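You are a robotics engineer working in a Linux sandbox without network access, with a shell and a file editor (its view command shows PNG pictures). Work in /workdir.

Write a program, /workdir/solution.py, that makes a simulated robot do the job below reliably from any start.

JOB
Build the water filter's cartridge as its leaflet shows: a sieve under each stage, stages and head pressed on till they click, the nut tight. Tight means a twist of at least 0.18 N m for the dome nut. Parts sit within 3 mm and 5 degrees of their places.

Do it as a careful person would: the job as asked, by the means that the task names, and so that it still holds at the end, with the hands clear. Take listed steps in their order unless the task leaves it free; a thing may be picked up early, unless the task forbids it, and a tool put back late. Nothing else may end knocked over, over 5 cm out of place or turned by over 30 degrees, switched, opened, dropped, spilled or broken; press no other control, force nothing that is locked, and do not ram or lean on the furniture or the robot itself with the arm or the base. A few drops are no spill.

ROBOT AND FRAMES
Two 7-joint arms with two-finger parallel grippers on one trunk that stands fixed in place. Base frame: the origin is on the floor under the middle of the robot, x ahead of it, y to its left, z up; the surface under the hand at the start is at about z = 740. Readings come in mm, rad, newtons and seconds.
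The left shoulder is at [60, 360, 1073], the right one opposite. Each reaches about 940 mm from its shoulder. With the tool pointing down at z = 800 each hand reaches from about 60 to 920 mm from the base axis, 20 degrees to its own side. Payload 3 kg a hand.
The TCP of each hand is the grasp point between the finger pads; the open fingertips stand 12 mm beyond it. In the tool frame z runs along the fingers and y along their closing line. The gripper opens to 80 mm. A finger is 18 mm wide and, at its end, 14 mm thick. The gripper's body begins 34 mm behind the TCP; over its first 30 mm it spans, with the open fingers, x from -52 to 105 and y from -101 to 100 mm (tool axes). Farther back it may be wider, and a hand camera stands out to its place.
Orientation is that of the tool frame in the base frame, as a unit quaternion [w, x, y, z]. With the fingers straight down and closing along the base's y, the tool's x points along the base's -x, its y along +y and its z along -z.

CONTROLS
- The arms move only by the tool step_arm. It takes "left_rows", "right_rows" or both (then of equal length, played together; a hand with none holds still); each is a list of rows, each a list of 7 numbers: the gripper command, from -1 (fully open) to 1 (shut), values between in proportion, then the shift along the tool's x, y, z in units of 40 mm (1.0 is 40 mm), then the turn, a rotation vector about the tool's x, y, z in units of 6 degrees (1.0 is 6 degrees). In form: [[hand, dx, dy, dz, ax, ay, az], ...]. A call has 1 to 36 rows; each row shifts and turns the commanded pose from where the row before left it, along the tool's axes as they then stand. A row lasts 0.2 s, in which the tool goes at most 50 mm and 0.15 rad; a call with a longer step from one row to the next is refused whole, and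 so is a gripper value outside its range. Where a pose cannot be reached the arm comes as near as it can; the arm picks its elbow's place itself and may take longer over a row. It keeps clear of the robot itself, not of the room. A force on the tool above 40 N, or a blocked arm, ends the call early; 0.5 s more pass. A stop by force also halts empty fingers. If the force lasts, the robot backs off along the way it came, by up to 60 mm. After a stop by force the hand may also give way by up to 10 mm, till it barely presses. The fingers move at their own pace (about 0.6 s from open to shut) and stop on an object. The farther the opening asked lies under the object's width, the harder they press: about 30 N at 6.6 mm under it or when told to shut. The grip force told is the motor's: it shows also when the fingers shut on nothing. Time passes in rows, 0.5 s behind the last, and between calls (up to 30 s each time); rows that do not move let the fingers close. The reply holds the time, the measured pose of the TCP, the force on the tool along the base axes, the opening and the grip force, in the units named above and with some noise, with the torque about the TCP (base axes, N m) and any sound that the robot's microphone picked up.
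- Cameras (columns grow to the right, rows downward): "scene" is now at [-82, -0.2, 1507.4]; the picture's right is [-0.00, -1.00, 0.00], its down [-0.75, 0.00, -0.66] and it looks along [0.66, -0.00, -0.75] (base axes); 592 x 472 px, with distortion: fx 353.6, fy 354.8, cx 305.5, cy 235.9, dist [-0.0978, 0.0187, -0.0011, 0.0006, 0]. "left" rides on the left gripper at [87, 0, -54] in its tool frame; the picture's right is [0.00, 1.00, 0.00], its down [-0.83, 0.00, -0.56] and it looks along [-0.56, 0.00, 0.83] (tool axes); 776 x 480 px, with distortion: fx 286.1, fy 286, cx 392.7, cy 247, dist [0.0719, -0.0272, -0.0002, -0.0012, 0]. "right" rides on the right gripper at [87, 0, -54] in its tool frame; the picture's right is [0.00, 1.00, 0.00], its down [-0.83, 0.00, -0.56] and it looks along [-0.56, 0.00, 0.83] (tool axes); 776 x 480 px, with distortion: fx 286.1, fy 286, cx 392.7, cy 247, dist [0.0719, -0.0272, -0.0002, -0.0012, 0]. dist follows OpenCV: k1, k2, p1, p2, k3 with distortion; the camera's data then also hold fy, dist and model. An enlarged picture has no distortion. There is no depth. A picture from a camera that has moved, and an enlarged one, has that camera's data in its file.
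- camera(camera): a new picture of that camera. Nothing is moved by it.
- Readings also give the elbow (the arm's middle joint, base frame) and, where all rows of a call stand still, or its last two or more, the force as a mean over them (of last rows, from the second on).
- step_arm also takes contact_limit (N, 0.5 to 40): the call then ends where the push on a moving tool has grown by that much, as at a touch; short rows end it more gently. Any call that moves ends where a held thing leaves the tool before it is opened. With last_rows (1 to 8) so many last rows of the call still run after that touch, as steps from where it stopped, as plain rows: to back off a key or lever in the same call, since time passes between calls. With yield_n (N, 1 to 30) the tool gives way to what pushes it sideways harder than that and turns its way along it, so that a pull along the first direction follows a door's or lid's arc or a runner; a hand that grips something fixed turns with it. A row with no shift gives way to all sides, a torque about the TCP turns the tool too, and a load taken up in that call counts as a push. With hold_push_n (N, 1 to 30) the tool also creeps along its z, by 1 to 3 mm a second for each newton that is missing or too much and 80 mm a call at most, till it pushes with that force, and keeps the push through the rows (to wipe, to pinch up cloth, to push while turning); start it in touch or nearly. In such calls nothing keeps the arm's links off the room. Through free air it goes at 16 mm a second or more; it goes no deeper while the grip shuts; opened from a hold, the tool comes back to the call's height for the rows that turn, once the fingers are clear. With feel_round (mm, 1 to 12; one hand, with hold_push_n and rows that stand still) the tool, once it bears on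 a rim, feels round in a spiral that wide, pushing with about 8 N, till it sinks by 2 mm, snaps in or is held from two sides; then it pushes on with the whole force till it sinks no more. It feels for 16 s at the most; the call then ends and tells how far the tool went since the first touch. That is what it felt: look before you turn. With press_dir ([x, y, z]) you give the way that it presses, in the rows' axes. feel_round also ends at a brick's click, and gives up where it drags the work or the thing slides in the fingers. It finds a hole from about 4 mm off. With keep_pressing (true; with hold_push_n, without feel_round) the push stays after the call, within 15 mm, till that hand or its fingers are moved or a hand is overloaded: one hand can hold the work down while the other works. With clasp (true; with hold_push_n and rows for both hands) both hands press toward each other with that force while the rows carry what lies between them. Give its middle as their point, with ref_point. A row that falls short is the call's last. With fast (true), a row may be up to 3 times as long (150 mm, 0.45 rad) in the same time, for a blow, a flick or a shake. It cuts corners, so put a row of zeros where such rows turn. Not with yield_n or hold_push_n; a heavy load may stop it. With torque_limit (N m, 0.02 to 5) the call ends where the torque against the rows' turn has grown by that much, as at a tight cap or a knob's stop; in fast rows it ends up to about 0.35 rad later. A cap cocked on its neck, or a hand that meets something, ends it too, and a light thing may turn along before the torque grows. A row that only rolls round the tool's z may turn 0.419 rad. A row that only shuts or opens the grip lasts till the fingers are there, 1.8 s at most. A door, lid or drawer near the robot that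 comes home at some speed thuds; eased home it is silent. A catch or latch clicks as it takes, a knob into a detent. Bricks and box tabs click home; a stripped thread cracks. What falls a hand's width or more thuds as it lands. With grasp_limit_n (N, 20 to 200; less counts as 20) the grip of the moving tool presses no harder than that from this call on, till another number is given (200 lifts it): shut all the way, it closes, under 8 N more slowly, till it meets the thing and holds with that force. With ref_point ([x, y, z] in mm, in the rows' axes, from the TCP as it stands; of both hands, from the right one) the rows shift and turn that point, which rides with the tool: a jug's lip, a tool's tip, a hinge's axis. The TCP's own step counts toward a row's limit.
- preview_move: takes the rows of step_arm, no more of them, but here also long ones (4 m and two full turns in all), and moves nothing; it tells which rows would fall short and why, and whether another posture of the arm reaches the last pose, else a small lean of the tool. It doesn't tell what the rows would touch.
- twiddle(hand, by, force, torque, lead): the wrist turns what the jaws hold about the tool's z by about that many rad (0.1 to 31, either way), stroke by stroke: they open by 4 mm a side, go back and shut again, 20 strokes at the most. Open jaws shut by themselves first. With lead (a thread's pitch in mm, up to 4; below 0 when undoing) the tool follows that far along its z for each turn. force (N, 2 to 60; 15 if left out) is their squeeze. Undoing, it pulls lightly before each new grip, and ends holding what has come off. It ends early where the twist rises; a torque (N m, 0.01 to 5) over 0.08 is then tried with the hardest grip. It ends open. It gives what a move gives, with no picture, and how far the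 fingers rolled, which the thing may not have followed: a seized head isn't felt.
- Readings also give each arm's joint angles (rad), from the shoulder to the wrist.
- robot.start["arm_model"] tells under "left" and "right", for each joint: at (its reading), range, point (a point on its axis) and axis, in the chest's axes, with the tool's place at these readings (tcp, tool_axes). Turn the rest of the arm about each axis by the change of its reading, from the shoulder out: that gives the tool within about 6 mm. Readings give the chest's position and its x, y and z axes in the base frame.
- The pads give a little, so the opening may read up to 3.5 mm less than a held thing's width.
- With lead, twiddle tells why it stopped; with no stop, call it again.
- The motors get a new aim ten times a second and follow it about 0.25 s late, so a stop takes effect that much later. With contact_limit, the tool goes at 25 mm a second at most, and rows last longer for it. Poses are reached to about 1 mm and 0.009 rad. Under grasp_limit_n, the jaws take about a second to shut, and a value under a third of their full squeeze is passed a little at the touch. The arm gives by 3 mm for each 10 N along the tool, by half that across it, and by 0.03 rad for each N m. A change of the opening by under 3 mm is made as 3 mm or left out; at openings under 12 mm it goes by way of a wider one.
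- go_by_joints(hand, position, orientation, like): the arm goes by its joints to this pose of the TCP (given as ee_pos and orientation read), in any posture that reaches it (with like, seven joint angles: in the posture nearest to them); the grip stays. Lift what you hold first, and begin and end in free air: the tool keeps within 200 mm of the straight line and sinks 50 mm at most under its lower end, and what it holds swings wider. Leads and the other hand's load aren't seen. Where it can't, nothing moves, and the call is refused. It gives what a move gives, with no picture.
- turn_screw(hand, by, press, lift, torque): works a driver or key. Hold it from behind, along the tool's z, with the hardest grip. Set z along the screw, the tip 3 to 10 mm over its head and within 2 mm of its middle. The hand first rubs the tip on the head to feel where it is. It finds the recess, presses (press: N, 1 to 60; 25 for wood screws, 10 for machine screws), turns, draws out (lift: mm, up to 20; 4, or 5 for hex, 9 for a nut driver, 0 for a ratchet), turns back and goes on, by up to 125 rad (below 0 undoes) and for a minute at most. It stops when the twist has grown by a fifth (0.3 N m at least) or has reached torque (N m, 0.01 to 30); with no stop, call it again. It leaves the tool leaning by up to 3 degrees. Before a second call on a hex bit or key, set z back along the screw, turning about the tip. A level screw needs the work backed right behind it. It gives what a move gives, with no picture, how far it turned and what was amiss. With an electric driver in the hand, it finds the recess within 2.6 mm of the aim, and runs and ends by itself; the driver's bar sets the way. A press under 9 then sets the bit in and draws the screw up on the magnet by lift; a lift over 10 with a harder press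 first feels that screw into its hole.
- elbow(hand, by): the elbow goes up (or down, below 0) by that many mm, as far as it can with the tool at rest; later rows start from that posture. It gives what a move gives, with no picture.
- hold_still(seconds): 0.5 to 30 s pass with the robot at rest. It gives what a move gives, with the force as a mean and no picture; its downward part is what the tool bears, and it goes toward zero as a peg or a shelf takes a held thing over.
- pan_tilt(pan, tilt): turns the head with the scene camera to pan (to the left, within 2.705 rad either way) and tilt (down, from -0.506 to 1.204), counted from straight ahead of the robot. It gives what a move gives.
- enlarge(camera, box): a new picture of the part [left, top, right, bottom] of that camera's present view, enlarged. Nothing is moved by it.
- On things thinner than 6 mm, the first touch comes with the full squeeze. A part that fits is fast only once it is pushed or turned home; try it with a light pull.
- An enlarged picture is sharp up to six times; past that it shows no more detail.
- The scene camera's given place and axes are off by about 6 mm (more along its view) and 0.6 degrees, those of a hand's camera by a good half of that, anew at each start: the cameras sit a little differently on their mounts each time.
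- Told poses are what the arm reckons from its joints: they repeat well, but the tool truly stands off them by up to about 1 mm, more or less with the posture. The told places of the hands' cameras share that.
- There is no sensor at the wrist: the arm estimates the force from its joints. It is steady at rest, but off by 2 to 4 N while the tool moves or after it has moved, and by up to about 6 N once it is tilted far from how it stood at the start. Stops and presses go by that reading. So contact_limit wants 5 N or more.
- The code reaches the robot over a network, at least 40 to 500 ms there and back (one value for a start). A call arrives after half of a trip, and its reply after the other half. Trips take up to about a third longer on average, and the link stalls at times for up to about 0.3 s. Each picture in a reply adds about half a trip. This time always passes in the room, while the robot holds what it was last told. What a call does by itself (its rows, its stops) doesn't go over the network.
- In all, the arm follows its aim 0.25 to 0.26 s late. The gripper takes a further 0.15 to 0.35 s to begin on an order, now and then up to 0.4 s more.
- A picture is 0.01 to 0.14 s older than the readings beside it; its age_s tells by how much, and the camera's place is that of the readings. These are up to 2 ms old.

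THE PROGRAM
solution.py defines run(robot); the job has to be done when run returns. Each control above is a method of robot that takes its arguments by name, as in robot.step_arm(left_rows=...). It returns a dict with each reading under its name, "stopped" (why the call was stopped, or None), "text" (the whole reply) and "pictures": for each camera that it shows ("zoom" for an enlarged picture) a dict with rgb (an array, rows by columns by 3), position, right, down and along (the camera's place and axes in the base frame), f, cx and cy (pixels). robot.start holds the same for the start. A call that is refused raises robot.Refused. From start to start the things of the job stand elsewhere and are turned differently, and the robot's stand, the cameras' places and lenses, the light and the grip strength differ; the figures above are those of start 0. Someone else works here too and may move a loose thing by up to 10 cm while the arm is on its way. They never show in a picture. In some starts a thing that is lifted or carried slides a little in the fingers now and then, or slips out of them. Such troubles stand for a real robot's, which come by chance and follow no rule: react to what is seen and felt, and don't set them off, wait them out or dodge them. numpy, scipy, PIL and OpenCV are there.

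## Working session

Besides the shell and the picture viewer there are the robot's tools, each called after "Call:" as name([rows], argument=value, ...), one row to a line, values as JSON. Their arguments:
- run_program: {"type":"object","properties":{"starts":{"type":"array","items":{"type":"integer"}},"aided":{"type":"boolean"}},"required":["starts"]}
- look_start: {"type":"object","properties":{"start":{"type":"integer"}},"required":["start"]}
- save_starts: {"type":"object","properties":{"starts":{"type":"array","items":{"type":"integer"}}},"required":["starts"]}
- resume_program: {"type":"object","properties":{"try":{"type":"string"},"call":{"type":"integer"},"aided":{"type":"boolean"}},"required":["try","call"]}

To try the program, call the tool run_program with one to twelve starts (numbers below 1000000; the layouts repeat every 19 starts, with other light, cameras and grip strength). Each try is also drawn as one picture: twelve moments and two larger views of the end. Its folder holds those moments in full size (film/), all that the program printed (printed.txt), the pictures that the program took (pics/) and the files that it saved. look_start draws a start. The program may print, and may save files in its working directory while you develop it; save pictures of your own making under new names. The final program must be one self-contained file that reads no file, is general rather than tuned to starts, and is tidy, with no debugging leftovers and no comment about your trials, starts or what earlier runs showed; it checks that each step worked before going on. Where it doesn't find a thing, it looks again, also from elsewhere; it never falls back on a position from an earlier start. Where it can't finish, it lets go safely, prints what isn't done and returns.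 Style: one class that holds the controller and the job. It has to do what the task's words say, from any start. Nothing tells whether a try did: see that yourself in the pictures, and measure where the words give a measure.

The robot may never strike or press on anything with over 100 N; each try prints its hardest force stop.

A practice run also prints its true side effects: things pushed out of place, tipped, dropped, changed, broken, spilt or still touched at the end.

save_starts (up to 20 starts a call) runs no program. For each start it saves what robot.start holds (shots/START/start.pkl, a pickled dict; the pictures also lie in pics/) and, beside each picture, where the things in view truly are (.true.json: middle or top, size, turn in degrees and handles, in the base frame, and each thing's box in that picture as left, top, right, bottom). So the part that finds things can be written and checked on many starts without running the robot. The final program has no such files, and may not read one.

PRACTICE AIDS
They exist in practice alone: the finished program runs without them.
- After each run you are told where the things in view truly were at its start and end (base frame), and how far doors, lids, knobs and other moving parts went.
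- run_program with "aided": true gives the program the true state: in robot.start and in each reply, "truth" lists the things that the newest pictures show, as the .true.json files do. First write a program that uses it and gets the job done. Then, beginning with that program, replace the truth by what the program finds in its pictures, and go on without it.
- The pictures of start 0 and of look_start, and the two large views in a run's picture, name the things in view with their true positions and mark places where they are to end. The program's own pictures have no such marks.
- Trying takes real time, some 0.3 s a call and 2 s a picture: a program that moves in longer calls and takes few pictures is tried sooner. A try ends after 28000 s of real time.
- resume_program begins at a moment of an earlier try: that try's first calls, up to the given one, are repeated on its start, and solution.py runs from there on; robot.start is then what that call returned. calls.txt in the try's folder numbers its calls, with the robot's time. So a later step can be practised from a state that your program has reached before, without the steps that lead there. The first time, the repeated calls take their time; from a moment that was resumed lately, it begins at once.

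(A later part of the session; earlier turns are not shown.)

```bash
cd /workdir && cat src/b_fit.py src/c_find.py
```

```text
# ---------------------------------------------------------------- fitting shapes to pictures

def pixels(view, points):
    x, y, depth = np.moveaxis(local(view.frame, points), -1, 0)
    depth = np.maximum(depth, 1)
    return np.stack([view.cx + view.f * x / depth, view.cy + view.f * y / depth], -1).astype(np.float32)


def sample(view, points, image=None):
    """The picture's values at a grid of points in space."""
    at = pixels(view, points)
    return cv2.remap(view.rgb if image is None else image, at[..., 0], at[..., 1], cv2.INTER_LINEAR,
                     borderMode=cv2.BORDER_REPLICATE)


def in_picture(view, points, margin=3):
    at = pixels(view, points)
    return np.all((at > margin) & (at < np.array(view.rgb.shape[1::-1]) - margin), -1)


def match_edges(view, kind, frame, reach):
    """Seeks each edge of the part across its line, about reach mm far. Gives the edge points, the
    directions sought in, the offsets found, the edges' weights and how good each find is (0 to 1)."""
    eye = view.frame[:3, 3]
    points, tangents, weights = outline(kind, frame, eye, view.blockers)
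    points, tangents = place(frame, points), tangents @ frame[:3, :3].T
    keep = in_picture(view, points) & (weights >= (.5 if reach > 1.2 else 0))
    points, tangents, weights = points[keep], tangents[keep], weights[keep]
    across = unit(np.cross(points - eye, tangents))
    if not len(points):
        return points, across, weights, weights, weights
    pixel = np.linalg.norm(frame[:3, 3] - eye) / view.f
    step = max(reach / 10, .06)
    offsets = np.arange(-30, 31) * step
    strip = points[:, None] + offsets[:, None] * across[:, None]
    along = shape(kind).spacing * np.array([-.4, -.2, 0, .2, .4])
    profile = np.mean([sample(view, strip + a * tangents[:, None]) for a in along], 0)
    blur = max(1.2 * step, .7 * pixel)
    slope = np.linalg.norm(gaussian_filter1d(profile, blur / step, axis=1, order=1), axis=2)
    slope *= np.hypot(blur, pixel) / step * 2.5
    peaks = np.pad((slope[:, 1:-1] >= slope[:, :-2]) & (slope[:, 1:-1] > slope[:, 2:]), ((0, 0), (1, 1)))
    merit = peaks * slope ** 2 / (slope ** 2 + .5 ** 2) * np.exp(-.5 * (offsets / reach) ** 2)
    rows, best = np.arange(len(points)), np.clip(merit.argmax(1), 1, len(offsets) - 2)
    low, mid, high = (slope[rows, best + k] for k in (-1, 0, 1))
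    found = offsets[best] + step * np.clip(.5 * (high - low) / np.maximum(2 * mid - low - high, 1e-6), -.5, .5)
    return points, across, found, weights, merit.max(1)


def solve_step(jacobian, found, weights, reach, damping):
    """A damped least-squares step that lets stray edges count little."""
    step = np.zeros(jacobian.shape[1])
    for scale in (2 * reach, reach, .5 * reach, .35 * reach):
        w = weights / (1 + ((found - jacobian @ step) / scale) ** 2)
        step = np.linalg.solve(jacobian.T @ (jacobian * w[:, None]) + np.diag(damping), jacobian.T @ (w * found))
    return step


COARSE = (3, 2.5, 2, 1.5, 1.1)
FINE = (1.1, .8, .6, .4, .3, .3)


def fit(view, kind, frame, reaches=COARSE + FINE, fixed=""):
    """Refines a part's pose on a picture, but for the fixed ones of its shifts (xyz) and turns (XYZ). Gives
    the pose, the share of its edges found, and by how many mm of edge the finds outweigh the misses."""
    middle, fixed = pose(shape(kind).middle), fixed + {"nut": "", "cage": "XYZ"}.get(kind, "Z")
    damping = [1e9 if way in fixed else 30 if way.isupper() else .03 for way in "xyzXYZ"]
    for reach in reaches:
        points, across, found, weights, merit = match_edges(view, kind, frame, reach)
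        points, across = local(frame @ middle, points), across @ frame[:3, :3]
        step = solve_step(np.hstack([across, np.cross(points, across)]), found, weights * merit, reach, damping)
        frame = nudged(frame @ middle, step) @ np.linalg.inv(middle)
    return frame, weights @ merit / (weights.sum() + 5), weights @ (merit - .3) * shape(kind).spacing


def fit_stack(view, stack):
    """The shift that brings a stack of parts onto its picture, and the share of edges found."""
    shift, blockers = np.zeros(3), view.blockers
    for reach in COARSE + FINE:
        moved, rows = [(kind, pose(shift) @ frame) for kind, frame in stack], []
        for i, (kind, frame) in enumerate(moved):
            view.blockers = blockers + moved[i + 1:]
            rows.append(match_edges(view, kind, frame, reach)[1:])
        across, found, weights, merit = map(np.concatenate, zip(*rows))
        shift += solve_step(across, found, weights * merit, reach, [.03, .03, .3])
    view.blockers = blockers
    return shift, weights @ merit / (weights.sum() + 5)


def fit_mount(views, cage):
    """From pictures of the cage out of several directions: the error of the camera's told pose, the
    cage's pose, and the least share of edges found in a picture."""
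    error = np.eye(4)
    for reach in (5, 4, 3, 3) + COARSE + FINE:
        rows = []
        for view in views:
            view.frame = view.told @ error
            points, across, found, weights, merit = match_edges(view, "cage", cage, reach)
            at, normal = local(view.frame, points), across @ view.frame[:3, :3]
            rows.append((np.hstack([across, -normal, -np.cross(at, normal)]), found, weights, merit))
        jacobian, found, weights, merit = map(np.concatenate, zip(*rows))
        step = solve_step(jacobian, found, weights * merit, reach, [.01, .01, 1e6] + [.3] * 3 + [2e4] * 3)
        cage, error = pose(cage[:3, 3] + step[:3]), nudged(error, step[3:])
    return error, cage, min(weights @ merit / (weights.sum() + 5) for _, _, weights, merit in rows)


def as_view(picture, error):
    """A picture without distortion, with its camera's pose put right by the mount's error. The
    values are square roots of the brightness, so that edges in shadow count like those in light."""
    axes = np.stack([picture[k] for k in ("right", "down", "along")], 1)
    told = pose(picture["position"], Rotation.from_matrix(axes).as_matrix())
    rgb, f, cx, cy = (picture[k] for k in ("rgb", "f", "cx", "cy"))
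    if "dist" in picture:
        lens = np.array([[f, 0, cx], [0, picture["fy"], cy], [0, 0, 1]])
        rgb = cv2.undistort(rgb, lens, np.array(picture["dist"], float), None,
                            np.array([[f, 0, cx], [0, f, cy], [0, 0, 1]]))
    return Record(rgb=np.sqrt(rgb.astype(np.float32) + 8), told=told, frame=told @ error, f=f, cx=cx, cy=cy,
                  blockers=[], known=np.zeros(rgb.shape[:2], np.float32))


def cover(view, solids, margin=0):
    """Marks the places in the picture that show these known things, and margin pixels round them."""
    for solid, at in solids:
        points = place(at, surface(solid))
        points = points[local(view.frame, points)[:, 2] > 15]
        if len(points):
            rim = cv2.convexHull(pixels(view, points).astype(np.int32))
            cv2.polylines(cv2.fillConvexPoly(view.known, rim, 1), [rim], True, 1, 2 * margin + 1)


# ---------------------------------------------------------------- finding parts by their colours

# Each colour's tones (warmth, purpleness, lightness) with their spreads. Shiny walls mirror the wood.
PALETTE = {
    "wood": [(.39, -.02, -.05, .07, .02, .2), (.28, -.01, .12, .06, .015, .12)],
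    "table": [(-.39, .02, -.05, .07, .025, .3)],
    "white": [(-.05, .035, .25, .1, .025, .25), (.13, .025, -.02, .1, .02, .25)],
    "purple": [(-.22, .26, -.1, .08, .08, .4), (.03, .21, -.3, .12, .07, .35)],
    "red": [(.5, .22, -.4, .17, .07, .3), (.65, .09, -.35, .17, .04, .3)],
    "yellow": [(.66, -.14, -.2, .15, .045, .3)],
    "green": [(-.1, -.18, -.3, .09, .055, .3), (.28, -.13, -.35, .12, .035, .3)],
    "black": [(-.08, .04, -.95, .16, .045, .3), (.4, -.01, -.8, .18, .03, .2)],
    "blue": [(-1.05, .07, -.35, .2, .05, .3)],
}
FAIR, SURE = .42, .62  # marks of a find that is to be believed, and of one that needs no further search


def tones(rgb):
    red, green, blue = np.moveaxis(2 * np.log(rgb), -1, 0)
    return np.stack([red - blue, (red + blue) / 2 - green, (red + green + blue) / 3], -1)


def colour_cast(rgb):
    """The picture's exposure and tint, judged by the wood and the table top in it."""
    seen = tones(cv2.resize(rgb, (80, 50), interpolation=cv2.INTER_AREA)).reshape(-1, 1, 3)
    known = np.array([PALETTE[name][0][:3] for name in ("wood", "table")])
    cast = np.array([.2, -.045, 5.05])
    for width in (.2, .12, .07):
        off = seen - cast - known
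        weights = np.exp(-.5 * np.sum((off / (width, width / 3, .4)) ** 2, -1, keepdims=True))
        cast += np.sum(off * weights, (0, 1)) / (weights.sum() + 40)
    return cast


def colours_at(view, points):
    """For a grid of points in space: how surely the picture shows each colour there. "open" tells
    where it shows anything that is not known yet."""
    cell = np.linalg.norm(np.diff(pixels(view, points[len(points) // 2, :2]), axis=0))
    seen = tones(sample(view, points, cv2.GaussianBlur(view.rgb, (0, 0), .4 * np.clip(cell, 1, 9))))
    seen -= colour_cast(view.rgb)
    likely = {name: sum((1 + np.sum(((seen - t[:3]) / t[3:]) ** 2, -1) / 8) ** -5.5 / np.prod(t[3:]) for t in entries)
              for name, entries in PALETTE.items()}
    likely["open"] = sum(likely.values()) + .01
    likely["black"] = likely["black"] + .7 * likely["white"]  # the carbon's top mirrors the lamps
    scale = in_picture(view, points, 0) * (1 - sample(view, points, view.known)) / likely["open"]
    return {name: (value * scale).astype(np.float32) for name, value in likely.items()}


def window(view, point, reach, cell):
    """A square grid about a point, across the line of sight."""
    axes = swing(view.frame[:3, 2], point - view.frame[:3, 3]) @ view.frame[:3, :3]
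    half = int(reach / cell)
    down, right = np.mgrid[-half:half + 1, -half:half + 1][..., None] * cell
    return Record(frame=pose(view.frame[:3, 3], axes), f=np.linalg.norm(point - view.frame[:3, 3]) / cell,
                  cx=half, cy=half, points=point + right * axes[:, 0] + down * axes[:, 1])


def paint(grid, kind, frame):
    """The colours that the part would show in the grid's cells, as a mask for each."""
    model = shape(kind)
    points = place(frame, model.skin)
    order = np.argsort(-(points @ grid.frame[:3, 2]))
    size = len(grid.points)
    column, row = np.clip(pixels(grid, points[order]) + 1.5, 0, size + 1).astype(int).T
    image = np.full((size + 2, size + 2), -1)
    image[row, column] = model.skin_colours[order]
    return {name: (image[1:-1, 1:-1] == i).astype(np.float32) for i, name in enumerate(model.colours) if name}


def likeness(view, kind, frame):
    """How far the picture has the part's colours where the part would show them (0 to 1)."""
    model = shape(kind)
    grid = window(view, place(frame, model.middle), model.reach + 2, model.cell)
    seen, masks = colours_at(view, grid.points), paint(grid, kind, frame)
    found = np.array([np.sum(seen[name] * mask) for name, mask in masks.items()])
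    areas = np.array([np.sum(seen["open"] * mask) for mask in masks.values()])
    return float(np.exp((areas @ np.log(found / (areas + 1) + .01) - 15) / (areas.sum() + 5)))


def shows(view, point):
    """Whether a point lies in a part of the picture that nothing known covers."""
    return in_picture(view, point) and sample(view, point[None, None], view.known)[0, 0] < .5


def unlike(kind, a, b):
    """By how many degrees two poses of a part differ."""
    wings = min(angle(a[:3, 0], side * b[:3, 0]) for side in (1, -1)) if kind == "nut" else 0
    return max(angle(a[:3, 2], b[:3, 2]), wings)


def at_height(view, point, height):
    """The point at this height that the camera sees in line with the given one."""
    eye = view.frame[:3, 3]
    return eye + (point - eye) * (height - eye[2]) / (point[2] - eye[2])


def seek(view, kind, guesses, slack, tries, belief=lambda frame: 1):
    """Slides each guess of a part's pose to where the colours agree best, and fits the most promising
    ones to the edges. Gives the best find, with its pose and a mark for it (0 to 1)."""
    model = shape(kind)
    point = place(guesses[0], model.middle)
    wide, tight = (window(view, point, model.reach + more, model.cell) for more in (slack + 4, 4))
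    seen = colours_at(view, wide.points)
    gains = {name: value - seen["open"] * (.2 if name in STAGES.values() else .5) for name, value in seen.items()}

    def slid(frame):
        score = sum(cv2.matchTemplate(gains[name], mask, cv2.TM_CCORR) for name, mask in paint(tight, kind, frame).items())
        row, column = np.unravel_index(score.argmax(), score.shape)
        middle = place(frame, model.middle)
        target = at_height(view, wide.points[row + tight.cy, column + tight.cx], middle[2])
        return Record(score=score.max(), frame=pose(target - middle) @ frame)

    def fitted(start, reaches):
        frame, share, evidence = fit(view, kind, start, reaches)
        area = sum(np.sum(gains[name] * mask) for name, mask in paint(wide, kind, frame).items())
        score = max(evidence, 0) * max(area, 1) ** .5 * belief(frame)
        return Record(score=score, frame=frame, share=share * belief(frame))

    def ranked(finds):
        return sorted(finds, key=lambda find: -find.score)

    starts = [slid(guesses[0]).frame]
    for find in ranked(map(slid, guesses[1:])):
        if len(starts) < tries and all(unlike(kind, find.frame, other) > 16 for other in starts):
            starts.append(find.frame)
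    finds = [fitted(start, COARSE + FINE) for start in starts + guesses[:1]]
    shake, middle = np.random.default_rng(0), pose(model.middle)
    for size, count in ((1, 3), (.7, 2), (.4, 1)):
        for find in ranked(finds)[:count]:
            for step in shake.normal(0, size, (4, 6)) * np.r_[1.5, 1.5, 1.5, [0 if kind == "cage" else .13] * 3]:
                start = nudged(find.frame @ middle, step) @ np.linalg.inv(middle)
                finds.append(fitted(slid(start).frame if size == 1 else start, COARSE[2:] + FINE))
    best = ranked(finds)[0]
    return Record(kind=kind, frame=best.frame, score=best.score, mark=best.share * likeness(view, kind, best.frame) ** .5)


@lru_cache(None)
def attitudes(kind, step=15):
    """The ways that a part can lie in, upright first."""
    found = []
    for tilt in range(0, {"cage": 0, "seal": 45, "nut": 140, "head": 140}.get(kind, 180) + 1, step):
        for heading in np.linspace(0, 360, max(round(360 * np.sin(np.radians(tilt)) / step), 1), endpoint=False):
            spins = range(0, 180, step) if kind == "nut" else [0]
            found += [turn(Z, heading) @ turn(X, tilt) @ turn(Z, spin) for spin in spins]
    return [r for r in found if kind != "nut" or abs(r[2, 0]) < .5]


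def recognise(view, kind, point, floor, slack=25, hint=()):
    """Seeks a part that lies near a point, any way round. floor gives the ground's height under points."""
    model = shape(kind)

    def gap(frame):
        points = place(frame, model.hull)
        return np.min(points[:, 2] - floor(points))

    def resting(rotation):
        frame = pose(point - rotation @ model.middle, rotation)
        return pose(at_height(view, point, point[2] - gap(frame)) - point) @ frame

    def belief(frame):
        leeway = 8 if kind == "seal" else 0  # it lies on a block
        fair = np.exp(-.5 * (max(abs(gap(frame) - leeway / 2) - leeway / 2 - 5, 0) / 8) ** 2)
        return fair * (1 if frame[2, 2] > .7 else .9)

    return seek(view, kind, [*hint, *map(resting, attitudes(kind))], slack, 14, belief)


def confirm(view, kind, guesses, fixed="", belief=lambda frame: 1):
    """Fits a part that is expected in one of some poses, the likeliest first. Gives the best find."""
    finds = []
    for guess in guesses:
        frame, share, _ = fit(view, kind, guess, fixed=fixed)
        finds.append(Record(kind=kind, frame=frame, mark=share * likeness(view, kind, frame) ** .5 * belief(frame)))
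        if finds[-1].mark > SURE:
            break
    return max(finds, key=lambda find: find.mark)


def levelled(view, found, expected=Z):
    """A find's pose. Where its axis is about the expected one, it is fitted anew with just that axis."""
    axis, middle = found.frame[:3, 2], pose(shape(found.kind).middle)
    if angle(axis, expected) > 3:
        return found.frame
    start = pose(place(found.frame, middle[:3, 3]), swing(axis, expected) @ found.frame[:3, :3])
    return fit(view, found.kind, start @ np.linalg.inv(middle), FINE, "XY")[0]


CELL = 2.5


def plan_of(views, height):
    """The colours on a level grid over the table, put together from all views."""
    x, y = np.mgrid[230:1050:CELL, -800:800:CELL]
    points = np.stack([x, y, np.full_like(x, height)], -1)
    seen = [colours_at(view, points) for view in views]
    return points, {name: np.max([colours[name] for colours in seen], 0) for name in seen[0]}


def largest_patch(mask, width):
    """The outline of a mask's largest patch that is wider than width mm, as (row, column) points."""
    mask = cv2.morphologyEx(mask.astype(np.uint8), cv2.MORPH_OPEN, np.ones((int(width / CELL) | 1,) * 2))
    outlines = cv2.findContours(mask, cv2.RETR_EXTERNAL, cv2.CHAIN_APPROX_NONE)[0]
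    if not outlines:
        raise RuntimeError("the table and the board are not in sight")
    return max(outlines, key=cv2.contourArea)[:, 0, ::-1]


def find_table(views):
    """The outline of the table top, as far as it shows."""
    points, seen = plan_of(views, TABLE)
    return cv2.convexHull(points[tuple(largest_patch(seen["table"] > .6, 12).T)][:, :2].astype(np.float32))


def within(outline, points):
    """Which points of a plan lie inside an outline."""
    corners = (outline[:, 0] - points[0, 0, :2]) / CELL
    return cv2.fillConvexPoly(np.zeros(points.shape[:2], np.float32), corners[:, ::-1].astype(np.int32), 1)


def find_board(views, table):
    """The parts board as a box. Its frame lies in the middle of its top, with y along its length."""
    points, seen = plan_of(views, BOARD)
    rim = points[tuple(largest_patch(seen["wood"] * within(table, points) > .5, 25).T)]
    middle, size, heading = cv2.minAreaRect(rim[:, :2].astype(np.float32))
    x, y = np.sort(size) / 2 + 2
    return ((-x, -y, TABLE - BOARD), (x, y, 0)), pose([*middle, BOARD], turn(Z, (heading + 45) % 90 - 45))


def find_leaflet(views, board, side):
    """The leaflet that leans back behind one half of the board: its foot is where the table top ends."""
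    depths = board[0][1][0] + np.arange(0., 100)
    x, y = np.meshgrid(depths, np.arange(-190, 190, 5.), indexing="ij")
    lines = []
    for heading in range(-6, 7):
        frame = board[1] @ pose([0, side * 230, TABLE - BOARD], turn(Z, heading))
        table = np.max([colours_at(view, place(frame, np.stack([x, y, 0 * x], -1)))["table"] for view in views], 0)
        drop = -gaussian_filter1d(table.mean(1), 2, order=1)
        lines.append((drop.max(), frame @ pose(depths[drop.argmax()] * X, turn(Y, 28))))
    return ((0, -260, -5), (60, 260, 305)), max(lines, key=lambda line: line[0])[1]


def strongest_spot(views, table, colour, size):
    """Where the views show most of a colour that is not known yet: how much, the point and the view."""
    spots = []
    for view in views:
        points, seen = plan_of([view], BOARD + size)
        amount = cv2.GaussianBlur(cv2.medianBlur(seen[colour], 3) ** 2 * within(table, points), (0, 0), size / CELL)
        amount /= 1 + np.sum((points - view.frame[:3, 3])[..., :2] ** 2, -1) / 700 ** 2
        spots.append((amount.max(), points.reshape(-1, 3)[amount.argmax()], view))
    return max(spots, key=lambda spot: spot[0])
```

```bash
cd /workdir && cat src/a_shapes.py src/e_grips.py
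```

```text
"""Builds the water filter's cartridge on its stone cage, step by step as the leaflet shows.

Lengths are in mm. A pose is a 4 x 4 matrix in the base frame. A part's own frame has
its origin in the middle of its foot and z along its axis, toward its top.
"""
from copy import copy
from functools import lru_cache
from itertools import islice, product
from types import SimpleNamespace as Record

import cv2
import numpy as np
from scipy.ndimage import gaussian_filter1d
from scipy.spatial import ConvexHull
from scipy.spatial.transform import Rotation

X, Y, Z = np.eye(3)
HANDS = ("left", "right")
OTHER = {"left": "right", "right": "left"}
DOWN = np.diag([-1., 1., -1.])
TABLE, BOARD = 740, 752

# The stages from the bottom up (leaflet steps 3, 5, 7 and 9), with the colours of their fillings.
STAGES = {"clay stage": "red", "sand stage": "yellow", "zeolite stage": "green", "carbon stage": "black"}


def spigot():
    return [(19.5, 10, "purple"), (19.5, 0, "purple"), (23.2, 0, "purple"), (24.5, 1.2, "purple")]


def socket(floor, colour):
    return [(29, floor + 14.4, "purple"), (28.4, floor + 15, "purple"), (26.6, floor + 15, "purple"),
            (25.1, floor + 13.5, "purple"), (25.1, floor, colour), (0, floor, None)]


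# Half sections of the parts: radius, height, and the colour of the face that begins there.
SECTIONS = {
    "cage": [(0, 0, None), (61.9, 0, None), (61.9, 44, "purple"), (29, 50, "purple")] + socket(50, "purple"),
    "sieve": [(0, 0, "white"), (23.7, 0, "white"), (23.7, 2, "white"), (6, 2, "white"), (6, 11.5, "white"),
              (5, 12.5, "white"), (0, 12.5, None)],
    "head": [(0, 10, "purple")] + spigot() + [
        (24.5, 10, "purple"), (28.85, 10, "purple"), (28.85, 23.9, "purple"), (27.9, 24.9, "purple"),
        (4.95, 25, "white"), (4.95, 81.7, "white"), (3.9, 83, "white"), (0, 83, None)],
    "seal": [(6.5, 0, "blue"), (20.9, 0, "blue"), (20.9, 4.6, "blue"), (20.5, 5, "blue"), (6.5, 5, "blue"),
             (5.5, 4, "blue"), (5.5, 1, "blue")],
    "dome": [(8, 0, "white"), (28.2, 0, "white"), (28.9, .9, "white"), (28.95, 24, "white"), (27.3, 32, "white"),
             (23.2, 39.3, "white"), (16, 44, "white"), (5.6, 45.2, None), (5.6, 2, None)],
    "nut": [(5.9, 0, "white"), (9.85, 0, "white"), (9.85, 9.3, "white"), (9.4, 10, "white"), (5.25, 10, None),
            (5.25, .6, "white")],
    **{name: [(0, 10, colour)] + spigot() + [(24.5, 10, colour), (29, 10, colour), (29, 30.5, "purple")]
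       + socket(30.5, colour) for name, colour in STAGES.items()},
}
WING = np.array([(9.5, 2.7), (18.15, 4.8), (20.85, 11.5), (19.1, 20.5), (13.1, 20.5), (7.4, 10)])
WING_HALF = 2.13


# ---------------------------------------------------------------- poses

def unit(v):
    return v / np.maximum(np.linalg.norm(v, axis=-1, keepdims=True), 1e-9)


def turn(axis, degrees):
    return cv2.Rodrigues(np.radians(degrees) * np.asarray(axis, float))[0]


def pose(point=(0, 0, 0), rotation=None):
    result = np.eye(4)
    result[:3, 3] = point
    if rotation is not None:
        result[:3, :3] = rotation
    return result


def place(frame, points):
    return np.asarray(points, float) @ frame[:3, :3].T + frame[:3, 3]


def local(frame, points):
    return (np.asarray(points, float) - frame[:3, 3]) @ frame[:3, :3]


def nudged(frame, step):
    """The frame after a small shift and turn, both along its own axes."""
    return frame @ pose(step[:3], cv2.Rodrigues(np.array(step[3:], float))[0])


def raised(frame, height):
    return pose(height * Z) @ frame


def backed(frame, length):
    return frame @ pose(-length * Z)


def step_between(a, b):
    """The shift and the rotation vector, along a's axes, that lead from pose a to pose b."""
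    return np.r_[local(a, b[:3, 3]), cv2.Rodrigues(a[:3, :3].T @ b[:3, :3])[0][:, 0]]


def path(stops, stride, bend):
    """Poses along the straight lines from stop to stop, at most stride mm and bend rad apart."""
    poses = []
    for a, b in zip(stops, stops[1:]):
        step = step_between(a, b)
        count = int(max(np.linalg.norm(step[:3]) / stride, np.linalg.norm(step[3:]) / bend)) + 1
        poses += [nudged(a, step * (i + 1) / count) for i in range(count)]
    return poses


def angle(a, b):
    return float(np.degrees(np.arccos(np.clip(unit(a) @ unit(b), -1, 1))))


def swing(a, b):
    """The shortest rotation that takes direction a to direction b."""
    axis = np.cross(a, b)
    return turn(unit(axis) if np.linalg.norm(axis) > 1e-6 else X, angle(a, b))


# ---------------------------------------------------------------- shapes

def distance_map(polygon):
    """Signed distance to a flat polygon, on a grid of 0.2 mm that begins at (0, -10)."""
    mask = np.zeros((550, 400), np.uint8)
    corners = np.array([(-5 if r == 0 else r, z + 10) for r, z in polygon]) * 5
    cv2.fillPoly(mask, [np.round(corners * 16).astype(np.int32)], 1, shift=4)
    return (cv2.distanceTransform(1 - mask, cv2.DIST_L2, 5) - cv2.distanceTransform(mask, cv2.DIST_L2, 5)) / 5


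def look_up(grid, r, z):
    r_in, z_in = np.minimum(r, 79), np.clip(z, -10, 99)
    inside = grid[(z_in * 5 + 50.5).astype(int), (r_in * 5 + .5).astype(int)]
    return inside + np.hypot(r - r_in, z - z_in)


def ring(r, z, spacing):
    """Points round a circle, and the outward direction at each."""
    count = max(int(2 * np.pi * r / spacing), 14)
    a = (np.arange(count) + .3) * 2 * np.pi / count
    out = np.stack([np.cos(a), np.sin(a), 0 * a], 1)
    return r * out + z * Z, out


def between(a, b, spacing):
    count = max(int(np.linalg.norm(b - a) / spacing + .5), 1)
    return a + np.outer((np.arange(count) + .5) / count, b - a)


@lru_cache(None)
def shape(kind):
    """A part's model: its creases (point, tangent, the normals on both sides, how well it
    shows), coloured points on its skin, its side faces, and its distance maps."""
    corners = np.array([c[:2] for c in SECTIONS[kind]], float)
    colours = [c[2] for c in SECTIONS[kind]]
    ends = np.roll(corners, -1, 0)
    normals = unit(ends - corners)[:, ::-1] * (1, -1)
    spacing = 1.5 if kind == "nut" else 2.5
    grain = {"nut": .7, "cage": 2}.get(kind, 1.2)
    creases, skin, skin_colours = [], [], []

    def add_crease(points, tangent, before, after, shows):
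        creases.append(np.hstack([points] + [np.broadcast_to(v, points.shape) for v in (tangent, before, after)]
                                 + [np.full((len(points), 1), shows)]))

    def add_skin(points, colour):
        skin.append(points)
        skin_colours.extend([colour] * len(points))

    for i, (r, z) in enumerate(corners):
        if r > 0 and (colours[i] or colours[i - 1]):
            points, out = ring(r, z, spacing)
            before, after = (n[0] * out + n[1] * Z for n in (normals[i - 1], normals[i]))
            bend = angle(before[0], after[0])
            shows = 1 if colours[i] != colours[i - 1] else .5 if bend > 60 else .25 if bend > 40 else 0
            add_crease(points, np.cross(Z, out), before, after, shows)
        if r + ends[i, 0] > 0:
            for r_skin, z_skin in between(corners[i], ends[i], grain):
                add_skin(ring(r_skin, z_skin, grain)[0], colours[i])
    if kind == "nut":
        block = np.mgrid[-22:22:grain, -WING_HALF:WING_HALF:7j, 0:22:grain].reshape(3, -1).T
        add_skin(block[look_up(distance_map(WING), abs(block[:, 0]), block[:, 2]) < 0], "white")
        for side in (1, -1):
            outline = np.insert(WING, 1, 0, 1) * (side, 1, 1)
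            rims = side * np.cross(unit(np.diff(outline, axis=0)), Y)
            for i, rim in enumerate(rims):
                a, b = outline[i:i + 2]
                for face in (Y, -Y):
                    add_crease(between(a, b, spacing) + WING_HALF * face, unit(b - a), rim, face, .5)
                if i:
                    add_crease(between(a - WING_HALF * Y, a + WING_HALF * Y, spacing), Y, rims[i - 1], rim, .25)
    skin = np.vstack(skin)
    creases = np.vstack(creases)
    sides = [(a, b, n) for a, b, n, colour in zip(corners, ends, normals, colours) if colour and n[0] > .3]
    names, middle = list(dict.fromkeys(skin_colours)), creases[:, 2].max() / 2 * Z
    hull = skin[ConvexHull(skin).vertices]
    return Record(creases=creases, sides=sides, spacing=spacing, cell=1.5 * grain,
                  skin=skin, colours=names, skin_colours=np.array([names.index(c) for c in skin_colours]),
                  body=distance_map(corners), wing=distance_map(WING) if kind == "nut" else None,
                  height=2 * middle[2], middle=middle, radius=np.linalg.norm(creases[:, :2], axis=1).max(),
                  reach=np.linalg.norm(skin - middle, axis=1).max(), hull=hull[::len(hull) // 150 + 1])


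def distance(kind, points):
    """Signed distance to a solid in its own frame: a part (its name), a ball (its radius) or a box
    (its two corners)."""
    if isinstance(kind, int):
        return np.linalg.norm(points, axis=-1) - kind
    if isinstance(kind, tuple):
        low, high = np.asarray(kind, float)
        gap = np.maximum(low - points, points - high)
        return np.linalg.norm(np.maximum(gap, 0), axis=-1) + np.minimum(gap.max(-1), 0)
    model, (x, y, z) = shape(kind), np.moveaxis(points, -1, 0)
    result = look_up(model.body, np.hypot(x, y), z)
    if model.wing is not None:
        result = np.minimum(result, np.maximum(look_up(model.wing, abs(x), z), abs(y) - WING_HALF))
    return result


def surface(kind, spacing=20):
    """Points on the outside of a solid, in its own frame."""
    if isinstance(kind, str):
        return shape(kind).hull
    if isinstance(kind, int):
        return kind * unit(surface(((-30, -30, -30), (30, 30, 30))))
    lines = [np.linspace(low, high, int((high - low) / spacing) + 2) for low, high in zip(*kind)]
    points = np.stack(np.meshgrid(*lines), -1).reshape(-1, 3)
    return points[distance(kind, points) > -.01]


RAY = np.r_[.8:6:.8, 6:90:1.8]


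def in_sight(kind, frame, points, eye, blockers):
    """Which of the part's points (own frame) the eye sees past the part itself and the blockers."""
    rays = points[:, None] + RAY[:, None] * unit(local(frame, eye) - points)[:, None]
    seen = distance(kind, rays).min(1) > -.45
    for solid, at in blockers:
        rays_there = place(np.linalg.inv(at) @ frame, rays[seen, 2::2])
        seen[seen] = distance(solid, rays_there).min(1, initial=9) > .3
    return seen


def outline(kind, frame, eye, blockers=(), thin=1):
    """The edges of a part that show from the eye: points, tangents (own frame) and weights."""
    model, e = shape(kind), local(frame, eye)
    points, tangents, before, after, shows = np.split(model.creases[::thin], (3, 6, 9, 12), 1)
    front = [np.sum(n * (e - points), 1) > 0 for n in (before, after)]
    weights = np.where(front[0] != front[1], 1, shows[:, 0] * front[0])
    points, tangents, weights = [points], [tangents], [weights]
    for a, b, (n_r, n_z) in model.sides:
        cosine = (n_r * a[0] + n_z * (a[1] - e[2])) / (n_r * np.hypot(*e[:2]) + 1e-9)
        if abs(cosine) < 1 and np.linalg.norm(b - a) > 2:
            for bearing in np.arctan2(e[1], e[0]) + np.arccos(cosine) * np.array([1, -1]):
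                plane = np.array([[np.cos(bearing), np.sin(bearing), 0], Z])
                line = between(a, b, model.spacing * thin) @ plane
                points.append(line)
                tangents.append(np.tile(unit(b - a) @ plane, (len(line), 1)))
                weights.append(np.ones(len(line)))
    points, tangents, weights = map(np.concatenate, (points, tangents, weights))
    keep = weights > 0
    keep[keep] = in_sight(kind, frame, points[keep], eye, blockers)
    return points[keep], tangents[keep], weights[keep]


# ---------------------------------------------------------------- ways to hold the parts

ORDER = [kind for stage in STAGES for kind in ("sieve", stage)] + ["head", "seal", "dome", "nut"]
ON_STUD = {"seal": 25, "dome": 30, "nut": 75.2}  # heights of their places above the head's foot
PITCH = 1.5
TIGHT = .32  # N m, safely over the 0.18 that is asked
ANY_SPIN, ANY_LEAN = range(0, 360, 15), range(-170, 171, 5)
FROM_BELOW = [lean for lean in ANY_LEAN if abs(lean) > 60]
EASY_FIRST = sorted(range(-165, 181, 15), key=abs)  # the tool's headings, counted from the arm's own

# For each kind: the spot that is gripped (x and z), how far beyond the TCP it lies, the width there,
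# the tool's spins about the part and its leans about the closing line, and the leans with which the
# part can go onto the cartridge. The other grips serve to move a part or to stand it up.
GRIPS = {
    "sieve": [((0, 8), 7, 11, ANY_SPIN, [0], [0]), ((0, 1), 4, 47.5, ANY_SPIN, FROM_BELOW, [])],
    "head": [((0, 51), 4, 10, ANY_SPIN, ANY_LEAN, range(-35, 11))],
    "seal": [((0, 4), 9, 41.8, ANY_SPIN, [0], [0])],
    "dome": [((0, 18), 4, 58, ANY_SPIN, ANY_LEAN, range(-35, 11))],
    "nut": [((0, 6.5), 7, 19, (0, 180), [0], [0]), ((0, 11.5), 4, 41.7, (90, 270), ANY_LEAN, []),
            *(((x, 17), 4, 4.3, (0, 180), range(-10, 11, 10), []) for x in (-20, 20))],
    **{name: [((0, 32), 4, 58, ANY_SPIN, ANY_LEAN, range(-35, 11)), ((0, 17), 4, 58, ANY_SPIN, FROM_BELOW, [])]
       for name in STAGES},
}


def squared(kind, frame):
    """The same pose, with a round part turned about its axis so that its y is level."""
    if kind == "nut":
        return frame
    axis = frame[:3, 2] * (-1 if kind == "seal" and frame[2, 2] < 0 else 1)
    level = unit(np.cross(Z, axis) if 1 < angle(axis, Z) < 179 else np.cross(axis, X))
    foot = place(frame, shape(kind).middle) - axis * shape(kind).middle[2]
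    return pose(foot, np.stack([np.cross(level, axis), level, axis], 1))


def alike(kind, frame, like):
    """The same pose of a part, named so that its axes lie nearest to those of another."""
    frame = squared(kind, frame)
    if kind == "nut":
        return frame if frame[:3, 0] @ like[:3, 0] > 0 else frame @ pose(rotation=turn(Z, 180))
    return pose(frame[:3, 3], swing(like[:3, 2], frame[:3, 2]) @ like[:3, :3])


def tool_on(frame, grip, floor):
    """The tool's pose for a grip on a part, lifted so that the fingertips clear the floor; None if
    the pads would then miss the spot."""
    tool = backed(frame @ grip.spot, grip.sink)
    tips = place(tool, surface(fingers(grip.opening)[0], 7) * [[[1, 1, 1]], [[1, -1, 1]]]).reshape(-1, 3)
    tool = raised(tool, max(np.max(floor(tips) + 1.8 - tips[:, 2]), 0))
    x, _, z = local(tool, (frame @ grip.spot)[:3, 3])
    return tool if abs(x) < 7.6 and z < 9.9 else None


def fetching(tool):
    """The stops on the way to a grip and up again."""
    return [backed(tool, 60), tool, raised(tool, 50)]


def grips_on(kind, frame, play):
    """The grips on a part that come from above, with the fingers opened by play mm more than needed."""
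    for (x, z), sink, width, spins, leans, final in GRIPS[kind]:
        for spin, lean in product(spins, leans):
            rotation = turn(Z, spin) @ turn(Y, lean) @ DOWN
            _, closing, along = frame[2, :3] @ rotation
            if along < -.5 and abs(closing) < .6:
                yield Record(spot=pose([x, 0, z], rotation), sink=sink, width=width, least=.72 * width - 2,
                             opening=min(width + play, 80), lean=lean, final=lean in final)


def rough_grips_on(kind, frame, play):
    """Grips round a small part as a whole, which leave it to turn between the fingers as it will."""
    model = shape(kind)
    for heading, lean in product(ANY_SPIN, range(-60, 61, 10)) if model.reach < 25 else ():
        spot = pose(.75 * model.middle, frame[:3, :3].T @ turn(Z, heading) @ turn(Y, lean) @ DOWN)
        width = 2 * abs(local(spot, model.hull)[:, 1]).max()
        yield Record(spot=spot, sink=6, width=width, least=2, opening=width + play, lean=lean, final=False)


# What is tried for a part, in turn: the grips, the fingers' play, the spare room round the hand, and
# the tilts with which the part may be set down (None: it goes straight onto the cartridge).
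EASY = [(grips_on, 22, 14, [None]), (grips_on, 10, 14, [None])]
ASIDE = [(grips_on, 22, 6, range(0, 31, 10)), (grips_on, 8, 4, range(0, 31, 10))]
RESORTS = [*EASY, (grips_on, 22, 4, [None]), (grips_on, 8, 4, [None]), *ASIDE, (grips_on, 8, 0, [None]),
           *((grips, 8, spare, [*range(0, 45, 5), *range(45, 131, 15)]) for spare in (2, -3) for grips in (grips_on, rough_grips_on))]


def heading_of(vector):
    return float(np.degrees(np.arctan2(vector[1], vector[0])))


def wrapped(degrees):
    return (degrees + 180) % 360 - 180
```

```bash
cd /workdir && cat dev/wrap.py dev/env.py dev/resume.py; cat src/d_arm.py
```

```text
# ======== development wrapper (not part of the final program)
import time as _time, pickle as _pickle, traceback as _tb
np.set_printoptions(precision=1,suppress=True,linewidth=200)
_LOG=open('log.txt','w'); _IMS=[]; _B=[None]; _T0=_time.time(); _N=[0]; _V=[]
def log(*a): print(f'[{_B[0].now["time"] if _B[0] else 0:.0f}s c{_N[0]}]',*a,file=_LOG,flush=True)
def _keep(view,tag,**k):
    _V.append(dict(tag=tag,call=_N[0],jpg=cv2.imencode('.jpg',np.clip(view.rgb**2-8+.5,0,255).astype(np.uint8),[1,93])[1],view={a:b for a,b in vars(view).items() if a not in('rgb','known')},known=cv2.imencode('.png',view.known.astype(np.uint8))[1],**k))
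_seek=seek
def seek(view,kind,guesses,slack,tries,*a):
    f=_seek(view,kind,guesses,slack,tries,*a); who=_tb.extract_stack()[-2].name
    who=[x.name for x in _tb.extract_stack() if x.name not in('recognise','seek','<genexpr>','<listcomp>','g')][-1]
    log(f'  seek#{len(_IMS)} {who} {kind} mark {f.mark:.2f} score {f.score:.0f} at',f.frame[:3,3],'tilt',round(angle(f.frame[:3,2],Z),1),'vs guess',f.frame[:3,3]-guesses[0][:3,3])
    _IMS.append(label(overlay(view,kind,f.frame,240),f'{len(_IMS)} {who}\n{kind} {f.mark:.2f}')); _keep(view,who,kind=kind,frame=f.frame,guess=guesses[0],n=len(_IMS)-1)
    return f
_cf=confirm
def confirm(view,kind,guesses,*a):
    f=_cf(view,kind,guesses,*a); who=[x.name for x in _tb.extract_stack() if x.name not in('confirm','g','<genexpr>')][-1]
    log(f'  conf#{len(_IMS)} {who} {kind} mark {f.mark:.2f} at',f.frame[:3,3],'tilt',round(angle(f.frame[:3,2],Z),1),'vs guess',f.frame[:3,3]-guesses[0][:3,3],round(unlike(kind,f.frame,guesses[0])))
    _IMS.append(label(overlay(view,kind,f.frame,240),f'{len(_IMS)} {who}\n{kind} {f.mark:.2f}')); _keep(view,who,kind=kind,frame=f.frame,guess=guesses[0],n=len(_IMS)-1)
    return f
_fs=fit_stack; _FS=[]
def fit_stack(view,stack):
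    r=_fs(view,stack); _FS.append((r[1],view,[(k,pose(r[0])@f) for k,f in stack])); return r
_fm=fit_mount
def fit_mount(views,cage):
    r=_fm(views,cage); log('mount',r[0][:3,3],np.degrees(step_between(np.eye(4),r[0])[3:]).round(2).tolist(),r[1][:3,3],round(r[2],2))
    for v in views: _IMS.append(label(overlay(v,'cage',r[1],240),f'{len(_IMS)} mount')); _keep(v,'mount',frame=cage)
    return r
import functools as _ft
def _wrap(name,after=None):
    f=getattr(CartridgeBuilder,name)
    def g(self,*a,**k):
        _B[0]=self; t=_time.process_time()
        if not after: log(name,*[x.kind if hasattr(x,'kind') else x for x in a if isinstance(x,str) or hasattr(x,'kind')])
        try: r=f(self,*a,**k)
        except RuntimeError as e:
            if not getattr(e,'told',0): e.told=1; log('!!',name,e)
            raise
        if after: after(self,r,a,k,_time.process_time()-t)
        return r
    g.__name__=name; setattr(CartridgeBuilder,name,g)
def _call(s,r,a,k,t):
    _N[0]+=1
    if a[0]=='step_arm':
        h='left' if 'left_rows' in k else 'right'
        log('    step',h[0],len(k[h+'_rows']),{x:y for x,y in k.items() if 'rows' not in x} or '',s.tool(h)[:3,3],'F',np.array(r[h+'_ft_force']),'Mz',r['left_moment'][2],r['right_moment'][2],'w',r[h+'_grip_width'],round(r[h+'_grasp_force']),r.get('heard') or '',(r['stopped'] or '').replace('the force on the tool changed by as much as was asked','touch').split(';')[0][:130])
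    elif a[0]!='enlarge': log('   ',a[0],r['stopped'])
_wrap('call',_call)
_wrap('plan',lambda s,r,a,k,t: _tb.extract_stack()[-3].name=='pick' and log(' plan',a[0].kind,r and (r.hand,'w',r.grip.width,'open',r.grip.opening,'lean',r.grip.lean,'slope',round(angle(r.tool[:3,2],-Z)),'heading',round(heading_of(r.tool[:3,1])-90),'tilt',r.tilt,'spare',r.how['spare']),f'{t:.1f}s'))
_wrap('see_load',lambda s,r,a,k,t: log(' load',s.held[a[0]].frame[:3,3],'axis',s.held[a[0]].frame[:3,2].round(3).tolist()))
def _tower(s,r,a,k,t):
    q,v,st=max(_FS,key=lambda x:x[0]); _FS.clear(); log(f' tower#{len(_IMS)}',st[-1][0],st[-1][1][:3,3],round(q,2))
    _IMS.append(label(overlay(v,*st[-1],240),f'{len(_IMS)} tower {q:.2f}')); _keep(v,'tower',stack=st,n=len(_IMS)-1)
_wrap('fit_tower',_tower)
_wrap('see_nut',lambda s,r,a,k,t: log(' nut above seat',round(r,2)))
_wrap('map_table',lambda s,r,a,k,t: log(' board',s.board[0][1],s.board[1][:2,3],round(heading_of(s.board[1][:3,0]),1),[(l[1][:2,3],round(heading_of(l[1][:3,1])-90,1)) for l in s.leaflets]))
for _n in('survey','pick','set_down','lay_in','press_on','slip_on','push_down','start_nut','tighten','check_top','find_tower','lay_out','calibrate'): _wrap(_n)
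_wrap('forget',lambda s,r,a,k,t: _tb.extract_stack()[-3].name=='drop_gone' and log('!gone',a[0].kind,a[0].frame[:3,3]))
def _add(s,r,a,k,t):
    log('DONE' if r else 'FAILED',a[0].__name__,*a[1:]); _K[0]+=1
    _STATE[_N[0]]={k:_pickle.dumps(v) for k,v in {**vars(s),'skip':_K[0]}.items() if k not in('robot','now','tried')}
_STATE={}; _K=[0]; _wrap('persist',_add)
_run=run
def run(robot):
    try: _run(robot)
    except Exception: log(_tb.format_exc()); print(_tb.format_exc()[-700:])
    log('real',round(_time.time()-_T0),'cpu',round(_time.process_time()))
    for i in range(0,len(_IMS),48): sheet(_IMS[i:i+48],8,f'sheet{i//48}.jpg')
    _pickle.dump(_V,open('views.pkl','wb')); _pickle.dump(_STATE,open('state.pkl','wb'))
import pickle,glob,time,sys,json
exec(''.join(open(f).read() for f in sorted(glob.glob('/workdir/src/*.py')))); exec(open('/workdir/tools/dbg.py').read())
np.set_printoptions(precision=2,suppress=True,linewidth=200)
STARTS=(19,21,22,23,24,29,30,32,33,36,37)
KIND={'sieve disc':'sieve','rubber seal':'seal','ceramic dome':'dome','clay bead stage':'clay stage','sand stage':'sand stage','zeolite stage':'zeolite stage','carbon stage':'carbon stage','cartridge head':'head','dome nut':'nut','mineral stone cage':'cage'}
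def load(s): return pickle.load(open(f'/workdir/runs/011_start{s}/data.pkl','rb'))
def pic(p): return dict(p,rgb=cv2.imdecode(p['rgb'],1))
def find(D,w): return [t for t in D['truth'] if w in t['name']]
def scene_of(D):
    t=find(D,'board')[0]; B=pose(t['centre'][:2]+[752],turn(Z,t['yaw']+90))
    def floor(p):
        l=local(B,p); return np.where((abs(l[...,0])<140)&(abs(l[...,1])<340),752.,740.)
    L=[(((0,-230,0),(4,230,305)),pose(l['centre'][:2]+[740],turn(Z,l['yaw']+90))@pose([-96.5,0,0],turn(Y,29))) for l in find(D,'leaflet')]
    return B,floor,L
def views_of(run):
    V=pickle.load(open(f'/workdir/runs/{run}/views.pkl','rb')); out=[]
    for d in V:
        v=Record(**d['view']); v.rgb=np.sqrt(cv2.imdecode(d['jpg'],1).astype(np.float32)+8); v.known=cv2.imdecode(d['known'],0).astype(np.float32)
        out.append(Record(**{k:x for k,x in d.items() if k not in('view','jpg','known')},v=v))
    return out
def at_rest_now(b):
    now={}
    for h in HANDS:
        r=b.rest[h]; x,y,z,w=Rotation.from_matrix(r.tool[:3,:3]).as_quat()
        now.update({h+'_ee_pos':r.tool[:3,3],h+'_orientation':[w,x,y,z],h+'_joint angles':r.joints,h+'_grip_width':80})
    return now
def builder_of(run,key):
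    S=pickle.load(open(f'/workdir/runs/{run}/state.pkl','rb'))
    b=CartridgeBuilder.__new__(CartridgeBuilder); b.tried=[]
    for k,v in S[key].items(): setattr(b,k,pickle.loads(v))
    b.now=at_rest_now(b); return b
# resume.py RUNDIR [call]  -> writes /tmp/res.py for ./mk.sh dev /tmp/res.py
import sys,pickle,base64,zlib
S=pickle.load(open(f'/workdir/runs/{sys.argv[1]}/state.pkl','rb'))
print({k:len(pickle.loads(v['tower'])) for k,v in S.items()})
if len(sys.argv)>2:
    n=int(sys.argv[2]); blob=base64.b85encode(zlib.compress(pickle.dumps(S[n])))
    open('/tmp/res.py','w').write(f'''
import base64,zlib
def _restore(robot):
    b=CartridgeBuilder.__new__(CartridgeBuilder); b.robot,b.now=robot,robot.start; _N[0]={n}
    b.tried=[]; b.tower_lost=False; b.skip=10; b.stands=[]
    for k,v in _pickle.loads(zlib.decompress(base64.b85decode({blob!r}))).items(): setattr(b,k,_pickle.loads(v))
    b.skip=len(b.tower)+1; _B[0]=b; _K[0]=b.skip
    return b
def _run(robot): _restore(robot).build()
''')


# ---------------------------------------------------------------- the arm's kinematics

def arm_from(readings, hand):
    """The arm's joints as screws in the base frame."""
    model = readings["arm_model"][hand]
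    chest = pose(readings["chest position"], np.transpose(readings["chest axes"]))
    axes = unit(np.array(model["axis"]) @ chest[:3, :3].T)
    tool = chest @ pose(model["tcp"], Rotation.from_matrix(np.transpose(model["tool_axes"])).as_matrix())
    return Record(at=np.array(model["at"]), limits=np.array(model["range"]).T, points=place(chest, model["point"]),
                  axes=axes, cross=np.cross(np.eye(3), axes[:, None]), tool=tool, side=1 if hand == "left" else -1)


def forward(arm, joints):
    """The tool's pose, and a point on each joint's axis with that axis."""
    a = (joints - arm.at)[:, None, None]
    moves = np.tile(np.eye(4), (7, 1, 1))
    moves[:, :3, :3] += np.sin(a) * arm.cross + (1 - np.cos(a)) * (arm.cross @ arm.cross)
    moves[:, :3, 3] = arm.points - (moves[:, :3, :3] @ arm.points[..., None])[..., 0]
    for i in range(1, 7):
        moves[i] = moves[i - 1] @ moves[i]
    points, axes = ((moves[:, :3, :3] @ v[..., None])[..., 0] for v in (arm.points, arm.axes))
    return moves[6] @ arm.tool, points + moves[:, :3, 3], axes


def follow(arm, joints, poses):
    """The joint angles at each pose of a path, or None where the arm cannot go along it with ease."""
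    low = np.minimum(np.maximum(arm.limits[0] + .1, [-9, -9, -9, .62, -9, -9, -9]), joints - .01)
    high = np.maximum(arm.limits[1] - .1, joints + .01)
    track = []
    for goal in poses:
        before = joints
        for _ in range(8):
            tool, points, axes = forward(arm, joints)
            error = (step_between(tool, goal).reshape(2, 3) @ tool[:3, :3].T / [[300], [1]]).ravel()
            if abs(error).max() < .004:
                break
            jacobian = np.hstack([np.cross(axes, tool[:3, 3] - points) / 300, axes])
            joints = joints + jacobian @ np.linalg.solve(jacobian.T @ jacobian + 1e-4 * np.eye(6), error)
        if abs(error).max() > .004 or abs(joints - before).max() > .7 or any(joints < low) or any(joints > high):
            return None
        track.append(joints)
    return track


LINK_RADII = (46, 46, 48, 46, 50, 52, 54, 42, 42, 58, 60, 70, 30, 30)


def links(arm, joints):
    """The middles of balls that fill the wrist and the forearm, whose bulge is on the arm's inner side."""
    tool, points, axes = forward(arm, joints)
    wrist, back, bulge = points[4], arm.side * axes[4], -arm.side * axes[5]
    column = place(tool, np.outer([-125, -165, -207, -245], Z))
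    forearm = [wrist + a * back + b * bulge for a, b in ((0, 0), (0, 78), (70, 80), (140, 70), (210, 35), (280, 0))]
    return np.vstack([column, (column[2] + wrist) / 2, forearm, points[3], place(tool, [(60, 0, -122), (-60, 0, -122)])])


def fingers(opening):
    half = opening / 2
    return [((-x, min(side * half, side * (half + thick)), near), (x, max(side * half, side * (half + thick)), far))
            for side in (1, -1) for x, thick, near, far in ((9, 14, -8, 12), (10, 21, -17, -8), (11, 27, -34, -17))]


HAND_BODY = [((-22, -101, -50), (22, 101, -34)), ((-31, -101, -100), (31, 101, -50)),
             ((-52, -18, -90), (-30, 18, -48)), ((30, -26, -100), (105, 26, -54))]


@lru_cache(None)
def hand_points(opening):
    """Points on the fingers and the hand's body (tool frame), and the room that each is to keep."""
    near = np.vstack([surface(box, 7) for box in fingers(opening)])
    far = np.vstack([surface(box, 13) for box in HAND_BODY])
    return np.vstack([near, far]), np.r_[np.full(len(near), 1.5), np.full(len(far), 6)]


def clearance(solids, points, room=0):
    """For each set of points: the least room that is left over to any of the solids."""
    gaps = [np.min(distance(solid, local(at, points)) - room, -1) for solid, at in solids]
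    return np.min(gaps + [np.full(np.shape(points)[:-2], 999.)], 0)
```

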